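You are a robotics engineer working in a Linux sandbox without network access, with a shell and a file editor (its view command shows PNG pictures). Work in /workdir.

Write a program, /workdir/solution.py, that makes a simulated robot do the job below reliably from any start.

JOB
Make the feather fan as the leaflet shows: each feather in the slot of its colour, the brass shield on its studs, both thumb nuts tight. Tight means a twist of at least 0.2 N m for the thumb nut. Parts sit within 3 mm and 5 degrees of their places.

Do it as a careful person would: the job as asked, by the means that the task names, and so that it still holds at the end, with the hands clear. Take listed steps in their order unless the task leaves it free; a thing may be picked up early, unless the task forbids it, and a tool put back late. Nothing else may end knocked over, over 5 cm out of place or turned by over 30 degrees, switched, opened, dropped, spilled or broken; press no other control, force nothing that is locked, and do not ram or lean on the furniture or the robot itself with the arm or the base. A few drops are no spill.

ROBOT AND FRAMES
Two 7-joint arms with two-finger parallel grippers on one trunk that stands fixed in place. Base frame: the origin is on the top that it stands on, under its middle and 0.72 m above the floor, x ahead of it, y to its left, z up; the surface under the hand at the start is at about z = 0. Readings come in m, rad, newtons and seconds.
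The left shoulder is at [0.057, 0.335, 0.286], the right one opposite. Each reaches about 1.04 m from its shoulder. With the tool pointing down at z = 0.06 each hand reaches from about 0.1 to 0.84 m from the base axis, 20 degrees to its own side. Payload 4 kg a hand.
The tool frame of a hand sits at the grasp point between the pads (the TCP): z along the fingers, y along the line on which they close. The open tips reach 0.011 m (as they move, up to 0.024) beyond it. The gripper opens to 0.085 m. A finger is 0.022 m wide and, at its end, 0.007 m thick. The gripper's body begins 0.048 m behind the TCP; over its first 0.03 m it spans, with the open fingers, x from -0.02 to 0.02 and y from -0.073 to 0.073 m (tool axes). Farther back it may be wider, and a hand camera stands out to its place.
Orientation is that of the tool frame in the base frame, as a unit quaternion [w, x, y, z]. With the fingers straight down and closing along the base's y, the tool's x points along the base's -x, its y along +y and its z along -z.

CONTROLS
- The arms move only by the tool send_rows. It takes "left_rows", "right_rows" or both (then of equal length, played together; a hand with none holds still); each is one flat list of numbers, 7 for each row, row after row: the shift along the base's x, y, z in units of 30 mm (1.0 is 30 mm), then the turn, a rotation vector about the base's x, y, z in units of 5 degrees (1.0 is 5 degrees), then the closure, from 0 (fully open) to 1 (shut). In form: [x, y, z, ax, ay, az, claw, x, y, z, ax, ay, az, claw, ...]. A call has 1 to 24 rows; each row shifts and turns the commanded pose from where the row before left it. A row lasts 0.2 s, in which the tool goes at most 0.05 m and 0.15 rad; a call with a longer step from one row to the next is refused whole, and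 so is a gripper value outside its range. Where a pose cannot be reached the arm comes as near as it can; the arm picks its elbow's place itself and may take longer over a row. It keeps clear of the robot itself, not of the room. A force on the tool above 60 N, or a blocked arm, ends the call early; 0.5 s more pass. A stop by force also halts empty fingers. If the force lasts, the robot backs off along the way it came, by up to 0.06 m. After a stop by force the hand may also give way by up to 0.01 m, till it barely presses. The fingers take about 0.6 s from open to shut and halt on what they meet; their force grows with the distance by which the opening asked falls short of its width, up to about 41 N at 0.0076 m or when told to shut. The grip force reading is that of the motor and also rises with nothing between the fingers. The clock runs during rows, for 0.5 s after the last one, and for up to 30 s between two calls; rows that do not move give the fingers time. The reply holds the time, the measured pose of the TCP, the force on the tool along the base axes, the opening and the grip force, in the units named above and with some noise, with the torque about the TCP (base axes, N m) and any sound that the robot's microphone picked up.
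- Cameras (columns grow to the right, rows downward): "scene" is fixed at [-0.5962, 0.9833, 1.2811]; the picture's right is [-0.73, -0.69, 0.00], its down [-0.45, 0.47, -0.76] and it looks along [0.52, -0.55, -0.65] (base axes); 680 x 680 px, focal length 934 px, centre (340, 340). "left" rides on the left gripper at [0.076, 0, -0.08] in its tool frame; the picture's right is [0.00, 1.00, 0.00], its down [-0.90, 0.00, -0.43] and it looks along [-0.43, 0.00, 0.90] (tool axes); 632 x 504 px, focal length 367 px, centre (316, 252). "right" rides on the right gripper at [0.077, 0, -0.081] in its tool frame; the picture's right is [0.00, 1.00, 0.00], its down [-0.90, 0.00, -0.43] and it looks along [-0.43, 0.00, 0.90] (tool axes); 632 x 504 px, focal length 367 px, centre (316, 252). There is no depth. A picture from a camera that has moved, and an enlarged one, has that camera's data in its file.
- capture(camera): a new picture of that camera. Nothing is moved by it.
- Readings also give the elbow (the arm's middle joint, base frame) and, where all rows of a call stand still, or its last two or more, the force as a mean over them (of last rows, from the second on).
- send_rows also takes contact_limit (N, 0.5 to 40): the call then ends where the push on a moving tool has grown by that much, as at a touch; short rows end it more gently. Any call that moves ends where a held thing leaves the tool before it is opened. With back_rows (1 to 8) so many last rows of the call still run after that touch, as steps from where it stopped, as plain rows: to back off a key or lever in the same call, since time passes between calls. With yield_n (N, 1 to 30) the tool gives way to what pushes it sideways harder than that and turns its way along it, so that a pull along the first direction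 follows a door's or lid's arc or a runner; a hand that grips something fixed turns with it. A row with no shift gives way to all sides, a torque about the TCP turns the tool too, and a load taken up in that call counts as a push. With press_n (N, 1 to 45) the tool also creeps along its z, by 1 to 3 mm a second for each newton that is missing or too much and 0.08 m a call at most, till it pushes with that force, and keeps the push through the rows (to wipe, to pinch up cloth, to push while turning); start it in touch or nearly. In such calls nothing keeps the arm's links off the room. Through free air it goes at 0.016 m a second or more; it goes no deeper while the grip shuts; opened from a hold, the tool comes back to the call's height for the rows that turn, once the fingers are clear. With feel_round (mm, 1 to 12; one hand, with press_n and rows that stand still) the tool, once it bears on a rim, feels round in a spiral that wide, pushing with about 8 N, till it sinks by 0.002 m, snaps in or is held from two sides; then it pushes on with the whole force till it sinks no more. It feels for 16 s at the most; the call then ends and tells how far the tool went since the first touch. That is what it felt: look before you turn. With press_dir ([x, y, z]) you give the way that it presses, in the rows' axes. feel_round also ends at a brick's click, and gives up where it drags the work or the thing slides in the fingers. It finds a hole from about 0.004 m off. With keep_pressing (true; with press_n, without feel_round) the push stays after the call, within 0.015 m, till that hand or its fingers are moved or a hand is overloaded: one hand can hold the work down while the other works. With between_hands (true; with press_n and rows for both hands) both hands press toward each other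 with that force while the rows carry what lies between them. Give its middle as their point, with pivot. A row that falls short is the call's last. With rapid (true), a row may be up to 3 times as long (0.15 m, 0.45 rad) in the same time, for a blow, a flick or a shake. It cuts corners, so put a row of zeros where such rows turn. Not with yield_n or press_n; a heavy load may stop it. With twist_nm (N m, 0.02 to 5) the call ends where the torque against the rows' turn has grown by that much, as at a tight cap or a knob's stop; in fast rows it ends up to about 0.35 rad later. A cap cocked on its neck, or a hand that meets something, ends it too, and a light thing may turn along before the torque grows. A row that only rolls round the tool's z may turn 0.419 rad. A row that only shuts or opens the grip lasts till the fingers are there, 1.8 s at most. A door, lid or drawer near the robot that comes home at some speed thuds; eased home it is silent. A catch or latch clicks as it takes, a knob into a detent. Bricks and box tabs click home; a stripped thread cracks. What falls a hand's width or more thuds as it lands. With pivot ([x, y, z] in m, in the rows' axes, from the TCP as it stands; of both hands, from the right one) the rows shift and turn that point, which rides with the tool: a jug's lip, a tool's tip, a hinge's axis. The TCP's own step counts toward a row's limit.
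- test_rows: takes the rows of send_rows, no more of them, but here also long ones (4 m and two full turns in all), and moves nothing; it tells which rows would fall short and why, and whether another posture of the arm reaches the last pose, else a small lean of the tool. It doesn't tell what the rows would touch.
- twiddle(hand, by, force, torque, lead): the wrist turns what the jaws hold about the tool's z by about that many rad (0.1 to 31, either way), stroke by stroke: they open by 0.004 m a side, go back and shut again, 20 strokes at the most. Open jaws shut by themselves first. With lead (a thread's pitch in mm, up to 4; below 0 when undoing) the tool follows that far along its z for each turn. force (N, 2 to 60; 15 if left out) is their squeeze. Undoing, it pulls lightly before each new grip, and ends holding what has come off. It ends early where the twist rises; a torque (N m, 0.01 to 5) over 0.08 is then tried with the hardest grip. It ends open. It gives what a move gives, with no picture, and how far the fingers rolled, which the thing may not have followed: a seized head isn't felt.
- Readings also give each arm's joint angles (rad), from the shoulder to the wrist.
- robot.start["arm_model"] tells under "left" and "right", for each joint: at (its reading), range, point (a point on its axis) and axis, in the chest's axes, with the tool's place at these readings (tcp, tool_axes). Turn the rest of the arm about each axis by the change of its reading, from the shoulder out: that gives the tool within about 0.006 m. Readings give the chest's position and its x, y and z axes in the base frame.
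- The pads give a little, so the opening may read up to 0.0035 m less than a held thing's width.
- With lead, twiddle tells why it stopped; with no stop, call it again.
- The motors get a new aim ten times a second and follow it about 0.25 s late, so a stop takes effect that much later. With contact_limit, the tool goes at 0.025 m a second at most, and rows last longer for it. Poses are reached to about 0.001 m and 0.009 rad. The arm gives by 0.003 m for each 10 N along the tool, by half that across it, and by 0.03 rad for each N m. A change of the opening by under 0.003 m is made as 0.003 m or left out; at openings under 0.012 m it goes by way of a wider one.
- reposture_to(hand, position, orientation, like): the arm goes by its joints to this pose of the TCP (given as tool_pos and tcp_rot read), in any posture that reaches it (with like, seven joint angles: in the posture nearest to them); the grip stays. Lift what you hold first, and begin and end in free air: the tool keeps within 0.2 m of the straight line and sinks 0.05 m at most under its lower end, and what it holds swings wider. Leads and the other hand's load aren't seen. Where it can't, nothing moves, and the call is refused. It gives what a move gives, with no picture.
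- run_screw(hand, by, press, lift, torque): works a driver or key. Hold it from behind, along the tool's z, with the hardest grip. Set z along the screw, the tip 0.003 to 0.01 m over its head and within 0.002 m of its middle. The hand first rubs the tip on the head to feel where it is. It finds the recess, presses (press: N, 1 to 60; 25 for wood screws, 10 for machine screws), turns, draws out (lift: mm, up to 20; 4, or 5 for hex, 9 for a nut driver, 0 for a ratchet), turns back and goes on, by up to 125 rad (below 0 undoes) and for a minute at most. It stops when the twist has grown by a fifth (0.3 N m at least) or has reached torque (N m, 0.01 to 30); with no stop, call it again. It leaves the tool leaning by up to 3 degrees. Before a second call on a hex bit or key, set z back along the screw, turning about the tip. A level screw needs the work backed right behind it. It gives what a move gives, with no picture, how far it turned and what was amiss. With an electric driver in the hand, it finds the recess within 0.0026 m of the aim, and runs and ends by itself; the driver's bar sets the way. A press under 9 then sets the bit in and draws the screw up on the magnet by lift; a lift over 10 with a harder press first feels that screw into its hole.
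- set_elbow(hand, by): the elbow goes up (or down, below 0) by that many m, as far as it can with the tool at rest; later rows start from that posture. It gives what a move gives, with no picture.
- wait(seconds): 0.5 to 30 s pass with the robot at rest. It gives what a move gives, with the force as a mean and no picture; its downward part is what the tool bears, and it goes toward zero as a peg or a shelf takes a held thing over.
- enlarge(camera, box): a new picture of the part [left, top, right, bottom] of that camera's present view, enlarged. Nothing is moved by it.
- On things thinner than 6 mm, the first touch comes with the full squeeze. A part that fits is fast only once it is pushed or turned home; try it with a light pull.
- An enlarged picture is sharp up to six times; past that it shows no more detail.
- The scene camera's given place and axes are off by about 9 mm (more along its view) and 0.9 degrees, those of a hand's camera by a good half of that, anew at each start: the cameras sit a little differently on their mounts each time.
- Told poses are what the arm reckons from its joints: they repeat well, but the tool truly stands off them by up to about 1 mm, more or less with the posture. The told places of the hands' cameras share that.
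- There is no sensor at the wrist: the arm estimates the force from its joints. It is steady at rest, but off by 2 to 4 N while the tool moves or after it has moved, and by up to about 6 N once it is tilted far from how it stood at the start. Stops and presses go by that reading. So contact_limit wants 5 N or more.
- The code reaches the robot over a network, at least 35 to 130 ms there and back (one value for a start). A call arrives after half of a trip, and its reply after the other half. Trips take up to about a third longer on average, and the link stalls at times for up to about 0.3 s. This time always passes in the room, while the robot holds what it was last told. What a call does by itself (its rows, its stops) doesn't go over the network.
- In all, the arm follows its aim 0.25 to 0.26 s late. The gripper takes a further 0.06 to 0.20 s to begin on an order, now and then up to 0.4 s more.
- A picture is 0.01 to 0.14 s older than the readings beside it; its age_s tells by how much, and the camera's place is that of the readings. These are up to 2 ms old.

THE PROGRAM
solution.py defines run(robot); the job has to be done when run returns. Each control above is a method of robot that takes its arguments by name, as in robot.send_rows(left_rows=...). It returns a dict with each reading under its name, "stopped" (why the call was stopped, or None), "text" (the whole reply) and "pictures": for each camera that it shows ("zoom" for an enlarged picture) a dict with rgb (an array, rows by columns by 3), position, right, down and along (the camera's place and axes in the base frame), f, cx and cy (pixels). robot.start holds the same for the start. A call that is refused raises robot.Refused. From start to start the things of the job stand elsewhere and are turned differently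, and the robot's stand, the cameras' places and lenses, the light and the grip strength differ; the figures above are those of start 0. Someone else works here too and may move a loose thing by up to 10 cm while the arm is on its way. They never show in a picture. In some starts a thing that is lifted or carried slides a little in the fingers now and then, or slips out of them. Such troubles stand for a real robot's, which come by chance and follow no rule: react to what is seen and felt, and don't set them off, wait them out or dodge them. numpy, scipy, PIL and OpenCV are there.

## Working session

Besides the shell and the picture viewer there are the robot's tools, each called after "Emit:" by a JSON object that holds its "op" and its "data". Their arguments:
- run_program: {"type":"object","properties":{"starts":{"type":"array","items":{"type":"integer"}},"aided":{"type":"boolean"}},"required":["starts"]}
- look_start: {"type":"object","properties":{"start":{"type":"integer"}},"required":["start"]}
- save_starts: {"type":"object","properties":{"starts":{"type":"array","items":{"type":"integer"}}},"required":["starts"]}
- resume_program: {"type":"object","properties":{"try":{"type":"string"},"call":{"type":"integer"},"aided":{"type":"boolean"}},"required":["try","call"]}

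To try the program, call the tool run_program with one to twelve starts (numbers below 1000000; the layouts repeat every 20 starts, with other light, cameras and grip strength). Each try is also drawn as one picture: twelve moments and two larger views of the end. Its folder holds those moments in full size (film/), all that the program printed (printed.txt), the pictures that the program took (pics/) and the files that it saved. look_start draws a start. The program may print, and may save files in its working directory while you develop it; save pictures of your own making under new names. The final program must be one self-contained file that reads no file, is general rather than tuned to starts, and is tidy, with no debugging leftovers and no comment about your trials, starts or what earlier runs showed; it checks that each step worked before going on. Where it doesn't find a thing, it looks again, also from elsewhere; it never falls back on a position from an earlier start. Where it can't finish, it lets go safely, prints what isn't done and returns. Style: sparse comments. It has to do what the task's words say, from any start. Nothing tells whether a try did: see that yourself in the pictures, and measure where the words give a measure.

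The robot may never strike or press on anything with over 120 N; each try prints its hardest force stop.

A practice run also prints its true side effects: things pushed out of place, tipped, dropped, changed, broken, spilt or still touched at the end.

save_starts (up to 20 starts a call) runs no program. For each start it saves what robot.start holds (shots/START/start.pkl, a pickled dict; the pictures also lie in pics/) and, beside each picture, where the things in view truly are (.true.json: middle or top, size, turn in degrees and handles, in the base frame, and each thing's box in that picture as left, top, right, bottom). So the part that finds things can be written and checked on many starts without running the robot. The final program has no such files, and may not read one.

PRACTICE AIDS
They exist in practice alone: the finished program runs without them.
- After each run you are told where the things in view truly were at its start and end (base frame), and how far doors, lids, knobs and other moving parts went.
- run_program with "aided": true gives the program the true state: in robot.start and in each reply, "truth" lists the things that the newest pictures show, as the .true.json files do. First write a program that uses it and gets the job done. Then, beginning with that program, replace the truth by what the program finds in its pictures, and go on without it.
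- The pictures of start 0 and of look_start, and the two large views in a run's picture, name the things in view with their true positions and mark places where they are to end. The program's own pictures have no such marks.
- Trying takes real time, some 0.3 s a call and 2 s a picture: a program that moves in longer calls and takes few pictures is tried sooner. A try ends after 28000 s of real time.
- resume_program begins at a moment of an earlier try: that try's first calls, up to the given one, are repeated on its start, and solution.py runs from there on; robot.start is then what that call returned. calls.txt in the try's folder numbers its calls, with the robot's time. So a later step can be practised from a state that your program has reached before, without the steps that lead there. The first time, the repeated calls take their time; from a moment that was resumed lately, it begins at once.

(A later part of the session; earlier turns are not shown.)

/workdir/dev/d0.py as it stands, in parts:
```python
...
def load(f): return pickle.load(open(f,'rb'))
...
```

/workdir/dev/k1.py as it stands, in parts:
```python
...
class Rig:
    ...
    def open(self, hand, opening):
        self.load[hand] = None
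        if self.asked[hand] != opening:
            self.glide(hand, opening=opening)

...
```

```bash
cd /workdir/dev && cat -n j1.py | sed -n 300,570p
```

```text
   300	        if socket.colour:
   301	            filled = {s: s.holds for s in self.standing()}
   302	            way = Planner(self.rig, self.fixed(), self.parked).best_grasp(socket, socket, filled)[1]
   303	            if way:
   304	                self.transfer(socket, socket, way[0], feather_grasp(*way[1]))
   305	        elif socket not in self.holes:
   306	            self.holes.append(socket)
   307	
   308	    def examine(self, colour, pose):
   309	        middle = apply(pose, .05 * Z)
   310	        places = [(middle, *view, .32) for view in ((0, -22), (-60, 5), (60, 5), (0, 10), (-120, 0), (120, 0))]
   311	        pictures = list(islice(self.views(HANDS[int(middle[1] < 0)], places, .3), 3))
   312	        if len(pictures) < 2:
   313	            return pose, 0
   314	        pose = search(pictures, feather_probes(colour), pose[None], (3, 3, 4, 3, 4, 15), 1)[0][1]
   315	        for spread in ((3, 3, 3, 3, 3, 12), (1.5, 1.5, 1.5, 1.5, 1.5, 6)):
   316	            pose, seen = align(pictures, feather_look(colour), pose, spread, pose @ shift(z=.03))
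   317	        return pose, seen
   318	
   319	    def pick_up(self, colour, pose):
   320	        """Takes a lying feather to an empty socket or, if no grasp serves for both, to a better place to lie."""
   321	        rig, world = self.rig, self.world()
   322	        floor = BOARD if apply(pose, .015 * Z)[2] > BOARD + .002 else 0
   323	        sockets = [hole for hole in self.holes if not hole.holds]
   324	        sockets += [s for s in [self.bound_for] if s and s.colour == colour and not s.holds]
   325	        approach = lambda T: [shift(z=.06) @ T @ shift(z=-.04), T @ shift(z=-.025), T]
   326	        ways = []
   327	        for tilt, heading, hand in product((30, 38, 45, 60, 90), range(0, 360, 15), HANDS):
   328	            grasp = feather_grasp(heading, tilt, .005 / np.sin(np.radians(tilt)))
   329	            if (pose @ grasp)[2, 2] < -.3 and (grade := self.grade(hand, approach(pose @ grasp), .018, world, floor)) > .1:
   330	                ways.append((.3 * grade, hand, grasp, None, np.eye(4)))
   331	                for socket, flip in product(sockets if tilt <= 45 else (), (np.eye(4), turn(Z, 180))):
   332	                    both = min(grade, self.grade(hand, feather_path(socket.pose, flip @ grasp), RELEASE_OPENING, world))
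   333	                    ways.append((both + .3 * grade - .2 * bool(socket.colour), hand, grasp, socket, flip))
   334	                    if both == grade:
   335	                        break
   336	        if not ways:
   337	            raise Mishap(f'the {colour} feather lies out of reach')
   338	        _, hand, grasp, socket, flip = max(ways, key=lambda way: way[0] + .05 * rig.random.random())
   339	        self.go(hand, approach(pose @ grasp), GRASP_OPENING)
   340	        picture = self.look(hand, apply(pose, .02 * Z), .12)
   341	        pose, _ = align([picture], feather_look(colour), pose, (1.5, 1.5, 1.5, 1, 1, 2), pose @ shift(z=.03))
   342	        off, near, home = approach(pose @ grasp)
   343	        rig.glide(hand, near, step=.01)
   344	        if not rig.glide(hand, home, step=.002, contact_limit=5):
   345	            rig.glide(hand, shift(z=.001) @ rig.pose(hand))
   346	        self.seize_feather(hand, colour, pose @ inv(flip))
   347	        rig.glide(hand, shift(z=.07) @ rig.pose(hand), step=.008)
   348	        if socket:
   349	            self.deliver(hand, colour, socket, flip @ grasp)
   350	        else:
   351	            self.let_go()
   352	
   353	    # -- shield and nuts
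   354	
   355	    def seek(self, kind, pictures, area):
   356	        for score, pose in kind.find(pictures, area):
   357	            known = [(other, T) for other in (SHIELD, NUT) for T in self.loose[other.name]]
   358	            known += [(other, T) for other, T in self.fitted if other is kind]
   359	            gaps = [ball_gap(pose[None, None, :3, 3], 0, placed(T, other.shape))[0] for other, T in known]
   360	            if score > .7 and min(gaps, default=1) > .008 and sum(other is kind for other, _ in known) < kind.number:
   361	                pose, seen = align(pictures, kind.look, pose, (2, 2, 2, 1, 1, 1))
   362	                if seen > .3:
   363	                    self.loose[kind.name].append(level(pose, pose[2, 3]) if pose[2, 2] > .995 else pose)
   364	
   365	    def fetch(self, kind, grasps, placing):
   366	        """Picks up a loose part with the hand and grasp that also suit the path placing(grasp)."""
   367	        rig, known = self.rig, self.loose[kind.name]
   368	        for pictures, area in () if known else self.searches():
   369	            self.seek(kind, pictures, area)
   370	            if known:
   371	                break
   372	        if not known:
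   373	            raise Mishap(f'a {kind.name} is not to be found')
   374	        pose, world = known[0], self.world()
   375	        inward = .06 * (self.foot[:2, 3] - pose[:2, 3]) / max(norm(self.foot[:2, 3] - pose[:2, 3]), .2)
   376	        approach = lambda T: [shift(*inward, .09) @ T, shift(z=.03) @ T, T]
   377	        floor = min(BOARD, (pose @ inv(kind.rest))[2, 3] + .002)
   378	        ways = []
   379	        for hand, grasp in product(HANDS, grasps):
   380	            grade = self.grade(hand, approach(pose @ grasp), BRASS_OPENING, world, floor)
   381	            ways.append((grade and min(grade, self.grade(hand, placing(grasp), BRASS_OPENING, world)), hand, grasp))
   382	        grade, hand, grasp = max(ways, key=lambda way: round(way[0], 1))
   383	        if not grade:
   384	            raise Mishap(f'the {kind.name} lies out of reach')
   385	        self.go(hand, approach(pose @ grasp), .06, placing(grasp))
   386	        known.pop(0)
   387	        for leg, spread in ((1, (3, 3, 1, .5, .5, 2)), (2, (1.5, 1.5, .7, .5, .5, 1))):
   388	            picture = self.look(hand, pose[:3, 3], .08 + 2 * np.abs(kind.shape[:, 1]).max())
   389	            pose, seen = align([picture], kind.look, pose, spread)
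   390	            if seen < .3:
   391	                raise Mishap(f'the {kind.name} is not where it was')
   392	            rig.open(hand, (.06, BRASS_OPENING)[leg - 1])
   393	            rig.glide(hand, approach(pose @ grasp)[leg], step=.005, contact_limit=10)
   394	        rig.seize(hand, pose, kind.shape, kind.width, kind.rest)
   395	        rig.glide(hand, *approach(pose @ grasp)[1::-1], step=.01)
   396	        return hand, grasp
   397	
   398	    def sight_studs(self, picture, kind, studs):
   399	        picture.hide(kind.look, self.held(picture.hand))
   400	        foot, seen = align([picture], studs, self.foot, (1.2, 1.2, .3, 0, 0, .3))
   401	        return foot if seen > .2 else self.foot
   402	
   403	    def feel_round(self, hand):
   404	        self.rig.send(hand, [np.zeros(6)] * 2, press_n=8, feel_round=4, press_dir=[0, 0, -1])
   405	
   406	    def fit_shield(self):
   407	        rig, seat = self.rig, self.foot @ SHIELD_SEAT
   408	        placing = lambda grasp: [shift(z=z) @ seat @ grasp for z in (.06, .02, 0)]
   409	        grasps = [shield_grasp(heading, tilt) for tilt in (8, 0, 16) for heading in (-15, 15, -30, 30, -45, 45, -75, 75)]
   410	        hand, grasp = self.fetch(SHIELD, grasps, placing)
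   411	        self.go(hand, placing(grasp))
   412	        load = rig.load[hand]
   413	        for x, y in TRIAL_OFFSETS[[0, 0, 1, 2, 5, 6]] / 2:
   414	            tool = lambda z: seat @ shift(x, y, z) @ inv(load.pose)
   415	            picture = self.look(hand, self.held(hand)[:3, 3], 1)
   416	            for spread in ((2, .7, 2, 2, 5, 5), (1, .5, 1, 1, 2, 1)):
   417	                self.refit(picture, SHIELD_LOOK, spread)
   418	            seat = self.sight_studs(picture, SHIELD, STUD_LOOK) @ SHIELD_SEAT
   419	            rig.glide(hand, tool(.022), step=.01)
   420	            self.refit(self.look(hand, self.held(hand)[:3, 3], 1), SHIELD_LOOK, (1, .5, 1, 1, 2, 1))
   421	            rig.glide(hand, tool(.02))
   422	            if not rig.glide(hand, tool(.011), step=.001, contact_limit=6):
   423	                self.feel_round(hand)
   424	            if self.held(hand)[2, 3] < STUD_TOP - .003:
   425	                rig.glide(hand, shift(z=MARBLE - .002 - self.held(hand)[2, 3]) @ rig.pose(hand), step=.002, contact_limit=7)
   426	            if self.held(hand)[2, 3] < MARBLE + .004:
   427	                break
   428	            rig.glide(hand, shift(z=MARBLE + .06 - self.held(hand)[2, 3]) @ rig.pose(hand), step=.008)
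   429	        else:
   430	            raise Mishap('the shield does not go onto its studs')
   431	        rig.open(hand, BRASS_OPENING)
   432	        rig.glide(hand, shift(z=.05) @ rig.pose(hand), step=.01)
   433	        pose, seen = align([self.look(hand, seat[:3, 3], 1)], SHIELD_LOOK, seat, (1, 1, 2.5, 1.5, 1.5, .7))
   434	        if seen < .25 or np.abs(apply(pose, SHIELD_SHAPE[:, :3]) - apply(seat, SHIELD_SHAPE[:, :3])).mean(0).max() > .0045:
   435	            raise Mishap('the shield does not lie flat on the foot')
   436	        self.fitted.append((SHIELD, seat))
   437	
   438	    def stroke(self, axis):
   439	        """Tool poses: standing off a stud, then the start, the middle and the end of one turning stroke."""
   440	        poses = [level(axis, NUT_SEAT + .001) @ nut_grasp(heading, .0075) for heading in (40, 0, -40)]
   441	        return [shift(-.01, 0, .045) @ poses[0]] + poses
   442	
   443	    def sight_nut(self, hand, axis):
   444	        """How far the nut on this stud still stands above the shield."""
   445	        picture = self.look(hand, level(axis, NUT_SEAT)[:3, 3], .07)
   446	        fits = [align([picture], NUT_LOOK, level(axis, NUT_SEAT + gap), (.5, .5, 2, 0, 0, 0)) for gap in (0, .003, .006)]
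   447	        pose, seen = best_of(fits)
   448	        if seen < .2:
   449	            raise Mishap('the thumb nut is not on its stud')
   450	        return pose[2, 3] - NUT_SEAT
   451	
   452	    def start_nut(self, n):
   453	        rig, axis = self.rig, self.foot @ shift(*STUDS[n])
   454	        grasps = [nut_grasp(heading, .009) for heading in (30, -30, 60, -60, 0, 90, -90, 135, -135, 180)]
   455	        hand, _ = self.fetch(NUT, grasps, lambda grasp: self.stroke(axis))
   456	        load = rig.load[hand]
   457	        self.go(hand, self.stroke(axis))
   458	        for x, y in TRIAL_OFFSETS[[0, 0, 1, 2, 5, 6]]:
   459	            picture = self.look(hand, self.held(hand)[:3, 3] - .015 * Z, .1)
   460	            self.refit(picture, NUT_LOOK, (2, .5, 2, .5, 4, 0))
   461	            axis = self.sight_studs(picture, NUT, STUD_LOOK[n:n + 1]) @ shift(*STUDS[n])
   462	            above = frame(self.held(hand)[:3, :3], axis[:3, 3] + (x, y, 0))
   463	            rig.glide(hand, level(above, STUD_TOP + NUT_HEIGHT + .003) @ inv(load.pose), step=.01)
   464	            if not rig.glide(hand, level(above, STUD_TOP + NUT_HEIGHT - .006) @ inv(load.pose), step=.001, contact_limit=6):
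   465	                self.feel_round(hand)
   466	            if self.held(hand)[2, 3] < STUD_TOP + NUT_HEIGHT - .004:
   467	                break
   468	            rig.glide(hand, self.stroke(axis)[0], step=.008)
   469	        else:
   470	            raise Mishap('the thumb nut does not go onto its stud')
   471	        axis = frame(self.foot[:3, :3], self.held(hand)[:3, 3])
   472	        rig.open(hand, .034)
   473	        rig.glide(hand, shift(z=.015) @ rig.pose(hand), self.stroke(axis)[0], step=.01)
   474	        gap = self.sight_nut(hand, axis)
   475	        if gap > .0105:
   476	            raise Mishap('the thumb nut stays on top of its stud')
   477	        self.fitted.append((NUT, level(axis, NUT_SEAT + .006)))
   478	        self.stud = hand, axis, gap
   479	
   480	    def tighten(self):
   481	        rig, (hand, axis, first) = self.rig, self.stud
   482	        off, *stroke = path = self.stroke(axis)
   483	        stops, before = 0, 1
   484	        for _ in range(9):
   485	            self.go(hand, path, .034)
   486	            gap = self.sight_nut(hand, axis)
   487	            if gap < max(.002, first - .004) and (stops > 1 or gap > before - .0004):
   488	                return
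   489	            stops, before = 0, gap
   490	            rig.glide(hand, shift(z=.015) @ stroke[0], stroke[0], step=.01)
   491	            for _ in range(8):
   492	                stops = 0 if rig.glide(hand, *stroke[1:], opening=0, twist_nm=.45) else stops + 1
   493	                rig.glide(hand, stroke[0], opening=.034)
   494	                if stops > 1:
   495	                    break
   496	            rig.glide(hand, shift(z=.015) @ stroke[0], off, step=.01)
   497	        raise Mishap('the thumb nut does not come down tight')
   498	
   499	    # -- when a step goes wrong
   500	
   501	    def let_go(self):
   502	        """Sets down what the working hand holds, and draws the hand back."""
   503	        rig, hand = self.rig, self.hand
   504	        if hand is None:
   505	            return
   506	        load = rig.load[hand]
   507	        if load and load.width > .001:
   508	            self.set_down(hand, load)
   509	        self.last_place = rig.pose(hand)[:3, 3]
   510	        rig.open(hand, max(rig.opening(hand) + .006, RELEASE_OPENING))
   511	        if self.last_place[2] < .2:
   512	            back = rig.pose(hand) @ shift(z=-.03)
   513	            rig.glide(hand, back, shift(z=.03) @ back, step=.006, contact_limit=10)
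   514	        self.hand = None
   515	
   516	    def set_down(self, hand, load):
   517	        world = self.world()
   518	        poses = np.array([shift(*self.foot[:2, 3] + (x, y), BOARD) @ turn(Z, yaw) @ load.rest
   519	                          for yaw, x, y in product((180, 135, 225, 90, 270, 0), np.arange(-.06, .1, .04), np.arange(-.36, .37, .04))])
   520	        lying = (load.shape[::3, :3] @ poses[:, :3, :3].transpose(0, 2, 1) + poses[:, None, :3, 3]) * [1, 1, 0] + .02 * Z
   521	        room = ball_gap(lying, 0, world) - np.linspace(0, .02, len(poses))
   522	        for pose in poses[np.argsort(-room - .004 * self.rig.random.random(len(room)))[:80]]:
   523	            path = [shift(z=z) @ pose @ inv(load.pose) for z in (.08, 0)]
   524	            if self.grade(hand, path, load.width + .006, world) > .6:
   525	                self.go(hand, path)
   526	                self.rig.glide(hand, path[1], step=.004, contact_limit=6)
   527	                return
   528	        raise Mishap('there is no room to set the part down')
   529	
   530	    def persist(self, step, *arguments):
   531	        for attempt in range(6):
   532	            try:
   533	                if attempt:
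   534	                    self.let_go()
   535	                    if self.surveyed:
   536	                        self.follow_foot()
   537	                step(*arguments)
   538	                return True
   539	            except (Mishap, self.rig.robot.Refused) as mishap:
   540	                print(mishap)
   541	        return False
   542	
   543	    def withdraw(self):
   544	        self.let_go()
   545	        for hand in HANDS:
   546	            self.park(hand)
   547	
   548	
   549	def run(robot):
   550	    job = Job(robot)
   551	    steps = [('finding the parts', job.survey),
   552	             ('the long feathers', job.fill, job.rows[0]),
   553	             ('the short feathers', job.fill, job.rows[1]),
   554	             ('the shield', job.fit_shield),
   555	             ('putting on the first thumb nut', job.start_nut, 0),
   556	             ('tightening the first thumb nut', job.tighten),
   557	             ('putting on the second thumb nut', job.start_nut, 1),
   558	             ('tightening the second thumb nut', job.tighten)]
   559	    while steps and job.persist(*steps[0][1:]):
   560	        steps.pop(0)
   561	    job.persist(job.withdraw)
   562	    print('Not done: ' + ', '.join(step[0] for step in steps) if steps else 'The fan is finished.')
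```

```bash
cd /workdir/dev && cat log.py start.py e21.py d0.py lg.py dry.py; cat c24.py; ls /workdir /workdir/runs /workdir/shots
```

```text
# ======== dev only
import pickle, time, sys, os, traceback
np.set_printoptions(precision=1, suppress=True, linewidth=220)
LOG=open('log.txt','w',buffering=1); T0=time.time(); DEV=dict(n=0,truth=[],job=None,calls=0)
def clock(): return DEV['job'].rig.state['clock'] if DEV['job'] else 0
def log(*a): print('%6.1f'%clock(),*a,file=LOG)
def vec(T): return np.r_[T[:3,3]*1000,np.degrees(Rot.from_matrix(T[:3,:3]).as_rotvec())]
def callers():
    f=sys._getframe(2); out=[]
    while f and len(out)<2:
        if not f.f_code.co_name.startswith(('<','w_')): out.append(f.f_code.co_name)
        f=f.f_back
    return '<'.join(out)
_align=align
def align(pictures,solids,pose,spread,pivot=None,trust=.3):
    out,seen=_align(pictures,solids,pose,spread,pivot,trust); who=callers(); DEV['n']+=1
    P=pose if pivot is None else pivot
    if who.startswith('sight_tang') and spread[0]==2: DEV['n']-=1; return out,seen
    log('   align %d'%DEV['n'],who,'%.2f'%seen,vec(inv(P)@out@inv(pose)@P))
    ps=[dict(jpg=cv2.imencode('.jpg',np.uint8(np.clip(p.rgb*220,0,255)),[1,96])[1],clear=cv2.imencode('.png',p.clear)[1],pose=p.pose,told=p.told,f=p.f,centre=p.centre,hand=p.hand) for p in pictures]
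    pickle.dump(dict(ps=ps,solids=[(s.points,s.paint,s.facing) for s in solids],pose=pose,spread=spread,pivot=pivot,out=out,seen=seen,who=who,truth=DEV['truth']),open('a%04d.pkl'%DEV['n'],'wb'))
    return out,seen
_search=search
def search(pictures,probes,poses,spread,n):
    r=_search(pictures,probes,poses,spread,n); log('   search',callers(),probes[0][1],[('%.2f'%s,*vec(T)[:3].round().astype(int).tolist()) for s,T in r]); return r
_share=share
def share(pictures,points,paint):
    r=_share(pictures,points,paint)
    if np.ndim(r)==0: log('   share %.2f'%r,paint)
    return r
class Spy:
    def __init__(s,r): s.r=r; s.start=r.start; s.Refused=r.Refused
    def __getattr__(s,name):
        def w_call(**k):
            DEV['calls']+=1
            try: r=getattr(s.r,name)(**k)
            except s.r.Refused as e:
                log('   REFUSED',name,e,np.round(k.get('like',0),2).tolist(),DEV['job'].rig.joints(k['hand']).round(2).tolist() if 'hand' in k else ''); raise
            if r.get('pictures') and r.get('truth'): DEV['truth']=r['truth']
            if r.get('stopped'):
                h=k.get('hand') or ('left' if 'left_rows' in k else 'right')
                log('   stop',{a:b for a,b in k.items() if a in('contact_limit','twist_nm','feel_round')},r['stopped'][:18 if 'contact_limit' in k else 90],'F',r[h+'_force'],'o',r[h+'_opening'])
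            return r
        return w_call
def wrap(cls,name,before=None,after=None):
    f=getattr(cls,name)
    def w_f(self,*a,**k):
        if before: before(self,*a,**k)
        try: r=f(self,*a,**k)
        except Mishap as e:
            if not getattr(e,'told',0): e.told=1; log('MISHAP',name,e,[self.rig.opening(h) for h in HANDS] if hasattr(self,'rig') else '')
            raise
        if after: after(self,r,*a,**k)
        return r
    setattr(cls,name,w_f)
def where(s): return s.angle if s.colour else (s.pose[:2,3]*1000).round().tolist()
def off_truth(colour,T):
    c=apply(T,[0,0,(LENGTH[colour]-TANG)/2]); ts=[t for t in DEV['truth'] if t['name']==colour+' feather']
    if not ts: return 'unseen'
    t=min(ts,key=lambda t:norm(t['centre']-c)); return 'true-est %s yaw %s tilt %s'%(T[:3,:3].T@(t['centre']-c)*1000,t.get('yaw'),t.get('tilt'))
def gr(G): z=G[:3,2]; return int(round(np.degrees(np.arctan2(z[1],z[0])))),int(round(np.degrees(np.arccos(-z[2]))))
wrap(Job,'transfer',lambda j,s,t,h,g:log('##',s.holds,where(s),'->',where(t),h,gr(g),'call',DEV['calls'],'real %d'%(time.time()-T0)))
wrap(Job,'sight_socket',None,lambda j,r,h,c,s:log('   held',off_truth(c,j.held(h)),'o',j.rig.opening(h)))
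wrap(Job,'insert',None,lambda j,r,h,c,s:log('   IN u=%.1f'%((inv(r)@j.held(h))[2,3]*1000)))
wrap(Job,'deliver',None,lambda j,r,h,c,s,g:log('   DONE',off_truth(c,s.pose)))
wrap(Job,'survey',None,lambda j,r:log('SURVEY foot',vec(j.foot),[vec(j.cameras.mount[h]) for h in HANDS],[(s.holds,*where(s)) for s in j.holes],vec(j.holes[0].pose),{k:[vec(T) for T in v] for k,v in j.loose.items()}))
wrap(Job,'examine',None,lambda j,r,c,p:log('   examined',vec(r[0]),off_truth(c,r[0])))
wrap(Job,'seize_feather',None,lambda j,r,h,c,p:log('   seized',h,gr(inv(j.rig.load[h].pose)),j.rig.opening(h),j.rig.state[h+'_grasp_force']))
wrap(Job,'fetch',None,lambda j,r,k,*a:log('   fetched',k.name,r[0],gr(r[1]),j.rig.opening(r[0])))
wrap(Job,'sight_nut',None,lambda j,r,h,a:log('   nut gap %.1f'%(r*1000),[(t['centre'],t.get('yaw'),t.get('tilt')) for t in DEV['truth'] if 'nut' in t['name'] and norm(t['centre'][:2]-a[:2,3])<.03]))
wrap(Job,'feel_round',None,lambda j,r,h:log('   felt',vec(j.held(h))))
wrap(Job,'rock',lambda j,h,s:log('   rock from %.1f'%((inv(s)@j.held(h))[2,3]*1000)),lambda j,r,h,s:log('   rocked to %.1f'%((inv(s)@j.held(h))[2,3]*1000),j.rig.state[h+'_force']))
for nm in 'recover pick_up adopt let_go set_down follow_foot fit_shield start_nut tighten fill'.split():
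    wrap(Job,nm,lambda j,*a,nm=nm:log('#',nm,'call',DEV['calls'],'real %d'%(time.time()-T0)))
for nm in 'draw sight_collar go'.split(): wrap(Job,nm)
_route=Rig.route
def w_route(self,hand,goal,world):
    r=_route(self,hand,goal,world)
    if self.load[hand] or r is None:
        qs=None if r is None else np.vstack([self.joints(hand),r])
        if r is None: log('   route',hand,None); return r
        P=np.vstack([self.arms[hand].forward(np.linspace(a,b,12))[0][:,:3,3] for a,b in zip(qs,qs[1:])])
        log('   route',hand,len(r),'%.2f m'%norm(np.diff(P,axis=0),axis=1).sum(),'%.1f rad'%np.abs(np.diff(qs,axis=0)).max(1).sum(),'x %.2f-%.2f z<%.2f'%(P[:,0].min(),P[:,0].max(),P[:,2].max()),'q6 %.1f %.1f'%(qs[0,5],qs[-1,5]))
    return r
Rig.route=w_route
_init=Job.__init__
def w_init(self,robot): _init(self,robot); DEV['job']=self
Job.__init__=w_init
_run=run
def final(robot):
    j=DEV['job']; truth={}
    for cam in ('scene',)+HANDS:
        for t in robot.capture(camera=cam).get('truth') or []: truth[t['name'],tuple(t['centre'])]=t
    DEV['truth']=list(truth.values())
    for s in j.slots: log('END',s.angle,s.colour,off_truth(s.colour,s.pose))
    log('END',[(t['name'],t['centre'],t.get('yaw'),t.get('tilt')) for t in truth.values() if 'feather' not in t['name'] or 'leaflet' in t['name']])
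def run(robot):
    log(os.getcwd()); robot=Spy(robot)
    try: (globals().get('experiment') or _run)(robot); final(robot)
    except Exception: log(traceback.format_exc()); print(traceback.format_exc()[-400:])
    log('real %d'%(time.time()-T0))
START=int(os.getcwd().split('_start')[-1]) if '_start' in os.getcwd() else 0
ERR=[(0,0),(5,0),(-5,0),(0,3),(0,-3),(7,1),(-7,-1),(4,-2)]; CUR=dict(k=START,e=(0,0))
def nxt(j,h,c,s): CUR['k']+=1; CUR['e']=ERR[CUR['k']%len(ERR)]; log('   induced',CUR['e'])
_st=Job.sight_tang
def w_st(self,hand,colour,gripped):
    out=_st(self,hand,colour,gripped); tilt,ray=CUR['e']; tip=apply(out,-TANG*Z); d=unit(tip-CAMERA[:3,3])
    self.rig.load[hand].pose=shift(*ray/1000*d)@shift(*tip)@turn(Y,tilt)@shift(*-tip)@out
    return out
def yaw(job,hand,axis): return [(t.get('yaw'),t['centre'][2]) for t in (job.rig.robot.capture(camera=hand).get('truth') or []) if 'nut' in t['name'] and norm(t['centre'][:2]-axis[:2,3])<.03]
def twiddles(job,torques,by):
    rig,(hand,axis,_)=job.rig,job.stud
    at=level(axis,NUT_SEAT+.001)@shift(z=-.0075)@pointing(0,0)@shift(z=-.023)
    for tq in torques:
        job.go(hand,[shift(z=.05)@at,at],.034); rig.glide(hand,at,step=.01); log('   T before',yaw(job,hand,axis))
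        r=rig.robot.twiddle(hand=hand,by=by,torque=tq,lead=1); rig.state=r; rig.asked[hand]=1
        log('   T',tq,r['stopped'],'|',r['text'][:500].replace('\n',' ')); rig.open(hand,.034); log('   T after',yaw(job,hand,axis)); rig.glide(hand,shift(z=.04)@rig.pose(hand))
def experiment(robot):
    job=Job(robot); ok=job.persist(job.survey)
    if START<40:
        Job.sight_tang=w_st; wrap(Job,'insert',nxt)
        print('ok',ok and job.persist(job.fill,job.rows[0]) and job.persist(job.fill,job.rows[1])); return
    ok=ok and job.persist(job.fit_shield) and job.persist(job.start_nut,START%2) and job.persist(job.tighten)
    if ok: twiddles(job,(.2,.3,.4,.6),.5)
    job.persist(job.withdraw); print('ok',ok)
import os; os.environ['OMP_NUM_THREADS']='1';os.environ['OPENBLAS_NUM_THREADS']='1'
import pickle,glob,sys,time
def use(*fs):
    for f in fs: exec(compile(open('/workdir/dev/'+f).read(),f,'exec'),globals())
use('k1.py','w1.py')
np.set_printoptions(precision=3,suppress=True,linewidth=200)
def load(f): return pickle.load(open(f,'rb'))
def files(p): return sorted(glob.glob('/workdir/runs/'+p))
def montage(ims,cols,sc=1):
    ims=[cv2.resize(i,(int(632*sc),int(504*sc)),interpolation=cv2.INTER_AREA) for i in ims]
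    while len(ims)%cols: ims.append(ims[0]*0)
    cv2.imwrite('/workdir/pics/m.png',np.vstack([np.hstack(ims[i:i+cols]) for i in range(0,len(ims),cols)])[...,::-1])
use('v1.py','v2.py')
from functools import cache
@cache
def cast_of(d,h):
    fs=sorted(glob.glob(d+'/shot_*survey_'+h+'.pkl')) or sorted(glob.glob(d+'/shot_*lying*.pkl'))
    return colour_cast(load(fs[0])['pic']['rgb'])
def pic(f,mount=np.eye(4)):
    s=load(f); h=s['cam']; T=s['tool'][h]
    p=Picture(s['pic'],h,mount,cast_of(os.path.dirname(f),h)).hide(fingers(s['opening'][h]),T); p.s=s; p.tool=T; return p
def draw(p,solids,pose,col=(0,255,255),im=None,gain=1.4):
    im=np.clip(p.rgb*255*gain,0,255).astype(np.uint8) if im is None else im
    for u in p.project(p.outline(solids,pose)[0]): cv2.circle(im,tuple((u*16).astype(int)),20,col,-1,cv2.LINE_AA,4)
    return im
def vec(T): return np.r_[T[:3,3]*1000,np.degrees(Rot.from_matrix(T[:3,:3]).as_rotvec())]
def rec(f):
    r=load(f); ps=[]
    for d in r['ps']:
        p=Picture.__new__(Picture); p.rgb=np.float32(cv2.imdecode(d['jpg'],1))/220; p.clear=cv2.imdecode(d['clear'],0); p.maps={}
        for k in ('pose','told','f','centre','hand'): setattr(p,k,d[k])
        ps.append(p)
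    r['ps']=ps; r['solids']=[Solid(*s) for s in r['solids']]; r['f']=f; return r
def show(rs,cols=4,sc=.6,gain=1.1):
    ims=[]
    for r in rs:
        for p in r['ps'][:3]:
            im=np.clip(p.rgb*255*gain*(.55+.45*p.clear[...,None]),0,255).astype(np.uint8)
            im=draw(p,r['solids'],r['out'],im=im); cv2.putText(im,'%s %s %.2f'%(r['f'][20:].replace('.pkl','').replace('tart',''),r['who'][:14],r['seen']),(4,22),0,.7,(255,255,0),2); ims.append(im)
    montage(ims,cols,sc)
def recs(run,*ns): return [rec('/workdir/runs/%s/a%04d.pkl'%(run,n)) for n in ns]
import json
def survey_pics(run):
    """the six survey pictures of a run, with the mounts from its log"""
    import re
    line=[l for l in open('/workdir/runs/%s/log.txt'%run) if 'SURVEY' in l][0]
    ms=[np.array([float(v) for v in a.split(',')]) for a in re.findall(r'array\(\[([^\]]*)\]\)',line)[:2]]
    M={h:nudge(np.r_[m[:3]/1000,np.radians(m[3:])]) for h,m in zip(HANDS,ms)}; ps=[]; cast={}
    for f in [f for f in files(run+'/pics/*.png') if '000_' not in f][:6]:
        d=json.load(open(f[:-3]+'json')); d['rgb']=cv2.imread(f)[...,::-1]; h=f[:-4].split('_')[-1]
        cast.setdefault(h,colour_cast(d['rgb'])); p=Picture(d,h,M[h],cast[h]); p.hide(fingers(.085),p.told@inv(CAMERA)); ps.append(p)
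    return ps
def hsv_at(p,pts):
    i=p.pixels(pts); ok=p.clear[i]>0
    if ok.sum()<len(pts)/2: return None
    return np.median(cv2.cvtColor(p.rgb[i][ok][None],cv2.COLOR_RGB2HSV)[0],0).round(2).tolist()
def zoomed(p,solids,pose,gain=1.1):
    im=np.clip(p.rgb*255*gain*(.55+.45*p.clear[...,None]),0,255).astype(np.uint8)
    return draw(p,solids,pose,im=im) if solids else im
import sys,re
run,a,b=sys.argv[1],float(sys.argv[2]),float(sys.argv[3]); skip=sys.argv[4] if len(sys.argv)>4 else 'xxxx'
for l in open('/workdir/runs/%s/log.txt'%run):
    l=re.sub(' +',' ',l.strip()).replace("{'contact_limit': ",'L').replace('} stopped in','').replace('true-est ','').replace('[ ','[')
    try: t=float(l.split()[0])
    except: t=a
    if a<=t<=b and not re.search(skip,l): print(l[:170])
"""Dry run of the motions with ideal perception."""
import os; os.environ['OMP_NUM_THREADS']='1';os.environ['OPENBLAS_NUM_THREADS']='1'
import sys,time,numpy as np
os.makedirs('/tmp/f',exist_ok=True); os.chdir('/tmp/f')
sys.path[:0]=['/workdir','/workdir/dev']; import solution as S; from fake import Fake
from solution import *
class F2(Fake):
    want=.0117
    def send_rows(s,**k):
        r=Fake.send_rows(s,**k)
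        for h in HANDS:
            if h+'_rows' in k: s.o[h]=max(.085*(1-k[h+'_rows'][-1]),s.want if k[h+'_rows'][-1]==1 else 0)
        return s.read()
class P:
    def __init__(s,h): s.hand=h
    def hide(s,*a): return s
def make(n):
    r=F2(n); S.Cameras.take=lambda self,h,*a,**k:P(h); S.share=lambda *a:1; S.align=lambda ps,so,pose,*a:(pose,.6)
    j=Job(Spy(r))
    return r,j
def know(j):
    j.move_foot(shift(.31,.085)); j.loose={SHIELD.name:[shift(.209,-.29,.017)],NUT.name:[shift(.215,y,.022) for y in (.27,.34)]}
    j.holes=[Socket(shift(x,y,RACK),holds=c) for x,y,c in [(.3,.265,'brown'),(.3,.327,'red'),(.3,.389,'red'),(.38,.295,'brown'),(.38,.357,'green'),(.38,.419,'green'),(.3,-.235,'blue'),(.3,-.297,'yellow'),(.3,-.359,'blue'),(.38,-.265,'yellow'),(.38,-.327,'white')]]
    j.surveyed=True
if __name__=='__main__':
    r,j=make(int(sys.argv[1])); t=time.time()
    print([len(j.look_over(*o)) for o in OVERVIEWS],r.t)
    top=np.array([.337,.085,.075])
    for h in HANDS: print(h,[len(list(j.views(h,[(top,*v,.27)],.2))) for v in ((0,-22),(0,12),(-50,0),(50,0),(-90,0),(90,0))],r.t)
    know(j)
    for row in j.rows: j.fill(row); print(r.t,time.time()-t)
    r.want=.018; j.fit_shield(); r.want=.0254; j.sight_nut=lambda *a:0.
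    for n in (0,1): j.start_nut(n); j.tighten()
    j.withdraw(); print(r.t,time.time()-t)
    import resource; print('MB',resource.getrusage(resource.RUSAGE_SELF).ru_maxrss/1000)
exec(open('d0.py').read())
r,=recs('021_start38',80); p=r['ps'][0]
u=p.project(apply(r['out'],.015*Z)).astype(int)
print(np.c_[(p.rgb[u[1],u[0]-50:u[0]+50:8]).round(2),cv2.cvtColor(p.rgb[u[1]:u[1]+1,u[0]-50:u[0]+50:8],cv2.COLOR_RGB2HSV)[0].round(2)])
fs=[f for f in files('021_start38/pics/*.png')]; print(len(fs))
import json
sel=[f for f in fs if 212<=int(os.path.basename(f)[:3])<=235]; print([os.path.basename(f) for f in sel])
montage([cv2.imread(f)[...,::-1] for f in (fs[3:6]+sel)[:9]],3,.9)
/workdir:
dev
pics
runs
shots
solution.py
start0

/workdir/runs:
002_start1
003_start0
004_start2
005_start2
006_start2
007_start2
008_start2
009_start2
010_start3
011_start3
012_start3
013_start3
014_start3
015_start1
015_start4
015_start5
015_start6
016_start1
016_start10
016_start11
016_start12
016_start13
016_start14
016_start15
016_start4
016_start5
016_start7
016_start8
016_start9
017_start1
017_start10
017_start11
017_start12
017_start14
017_start4
017_start5
017_start7
017_start8
017_start9
018_start1
018_start4
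018_start5
018_start8
019_start21
019_start22
019_start23
019_start24
019_start25
019_start26
019_start27
019_start28
020_start30
020_start31
020_start32
020_start33
020_start34
020_start35
021_start36
021_start37
021_start38
021_start39
021_start40
021_start41
021_start42

/workdir/shots:
0
1
10
11
12
13
14
15
16
17
18
19
2
3
4
5
6
7
8
9
```

View /workdir/pics/m.png

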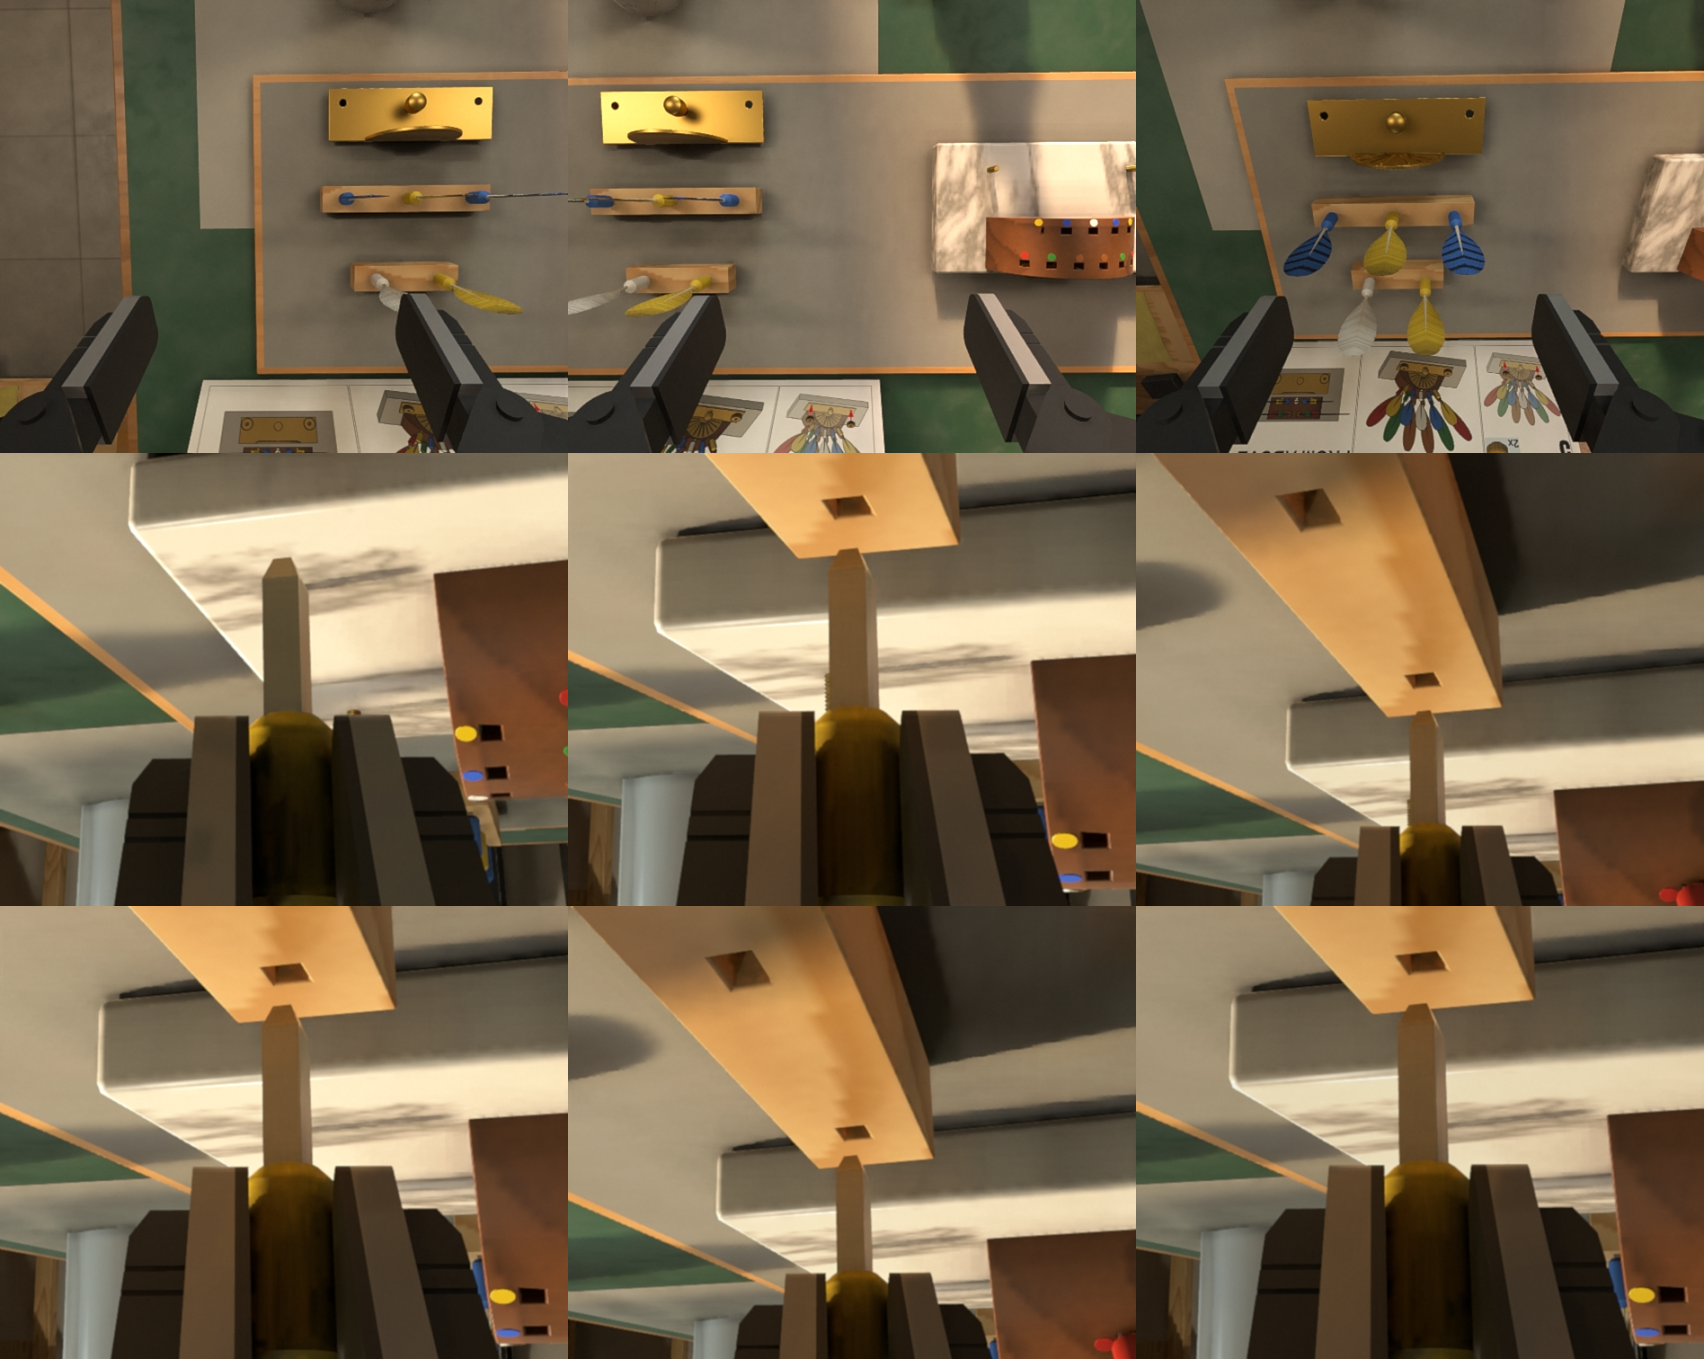

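```bash
cd /workdir/dev; python c24.py
```

```text
[[ 0.48  0.37  0.2  36.    0.57  0.48]
 [ 0.57  0.42  0.09 41.71  0.84  0.57]
 [ 0.83  0.66  0.15 45.1   0.81  0.83]
 [ 0.86  0.8   0.28 53.39  0.67  0.86]
 [ 0.86  0.88  0.41 62.33  0.53  0.88]
 [ 0.86  0.94  0.52 71.61  0.45  0.94]
 [ 0.86  0.96  0.6  76.71  0.37  0.96]
 [ 0.85  0.97  0.66 82.06  0.32  0.97]
 [ 0.86  0.97  0.67 82.15  0.31  0.97]
 [ 0.86  0.96  0.64 78.33  0.34  0.96]
 [ 0.86  0.94  0.52 71.21  0.44  0.94]
 [ 0.83  0.61  0.38 31.22  0.54  0.83]
 [ 0.81  0.59  0.35 31.2   0.56  0.81]]
182
['219_zoom.png', '221_zoom.png', '222_zoom.png', '227_zoom.png', '228_zoom.png', '233_zoom.png', '234_zoom.png']
```

```bash
cd /workdir/runs && grep -h -A3 "rock from" 02[01]*/log.txt | grep -E "rock|IN u" | awk '{printf "%s ", $0; if ($0 ~ /IN u/) print ""}' | sed -E 's/ +/ /g; s/\[[^]]*\]//g; s/[0-9]+\.[0-9] rock from/R/g; s/[0-9]+\.[0-9] rocked to/->/g; s/[0-9]+\.[0-9] IN/IN/g' | cut -c1-200; echo; grep -h "IN u" 02[01]*/log.txt | awk -F= '{print $2}' | sort -n | tr '\n' ' '; echo; for f in 019*/log.txt 020*/log.txt 021*/log.txt; do if grep -q fit_shield $f; then echo $f; grep -E "fetched shield|MISHAP.*(fetch|slipped|shield)" $f | cut -c1-150 | tail -4; fi; done; python - <<'E'
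import json
for t in json.load(open('/workdir/shots/0/pics/000_scene.true.json')) if isinstance(json.load(open('/workdir/shots/0/pics/000_scene.true.json')),list) else json.load(open('/workdir/shots/0/pics/000_scene.true.json')).values():
    print(str(t)[:150])
E
```

```text
 R 8.2 -> -1.0  IN u=-1.2 
 R 10.8 -> 0.1  IN u=0.1 
 R 5.6 -> 0.0  IN u=-0.1 
 R 9.5 -> 6.8  R 9.8 -> 7.8  R 5.8 -> -1.0  IN u=-1.1 
 R 4.2 -> -1.3  IN u=-1.4 
 R 5.9 -> -1.0  IN u=-1.0 
 R 14.8 -> 12.8  R 14.1 -> 2.0  IN u=0.4 
 R 12.2 -> -0.3  IN u=-0.2 
 R 6.5 -> -0.9  IN u=-0.9 
 R 4.4 -> -1.6  IN u=-1.5 
 R 6.7 -> -1.4  IN u=-1.5 
 R 9.6 -> -0.6  IN u=-0.6 
 R 2.2 -> -2.0  IN u=-2.1 
 R 9.3 -> -1.5  IN u=-1.6 
 R 9.7 -> 4.0  IN u=-0.4 
 R 13.7 -> 11.7  R 12.4 -> 11.5  

-3.1 -2.9 -2.1 -1.9 -1.9 -1.8 -1.7 -1.6 -1.6 -1.6 -1.6 -1.6 -1.5 -1.5 -1.5 -1.5 -1.4 -1.4 -1.4 -1.4 -1.4 -1.4 -1.3 -1.3 -1.2 -1.2 -1.2 -1.1 -1.1 -1.1 -1.1 -1.1 -1.0 -1.0 -1.0 -0.9 -0.9 -0.9 -0.9 -0.9 -0.9 -0.8 -0.7 -0.7 -0.6 -0.6 -0.6 -0.6 -0.5 -0.5 -0.5 -0.5 -0.5 -0.4 -0.4 -0.4 -0.4 -0.3 -0.3 -0.3 -0.3 -0.3 -0.3 -0.3 -0.2 -0.2 -0.2 -0.2 -0.2 -0.1 -0.1 -0.1 -0.1 -0.1 0.0 0.0 0.0 0.1 0.1 0.2 0.2 0.2 0.3 0.4 0.4 0.4 0.4 0.5 0.5 0.5 0.6 0.8 1.1 1.3 1.3 2.0 
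019_start21/log.txt
 840.2    fetched shield left (-30, 8) 0.0178
019_start25/log.txt
 700.4    fetched shield left (-30, 8) 0.018
019_start26/log.txt
 136.0    fetched shield left (-30, 8) 0.018
019_start27/log.txt
 132.6    fetched shield left (-30, 8) 0.018
019_start28/log.txt
 136.9    fetched shield left (-30, 8) 0.0182
020_start34/log.txt
 134.8    fetched shield left (-30, 8) 0.018
020_start35/log.txt
 131.2    fetched shield left (-30, 8) 0.018
021_start40/log.txt
 134.5    fetched shield left (-30, 8) 0.0179
021_start41/log.txt
 131.9 MISHAP fetch the part slipped in the left hand [0.0, 0.0852]
 196.2    fetched shield left (-15, 8) 0.0171
021_start42/log.txt
 130.7 MISHAP fetch the part slipped in the left hand [0.0, 0.0851]
 200.6    fetched shield left (-30, 8) 0.018
0.0
[{'name': 'marble fan foot', 'centre': [0.31, 0.085, 0.045], 'size': [0.24, 0.13, 0.072], 'yaw': -90.0, 'tilt': 0, 'foot_top_z': [0.009, 0.081], 'box'
```

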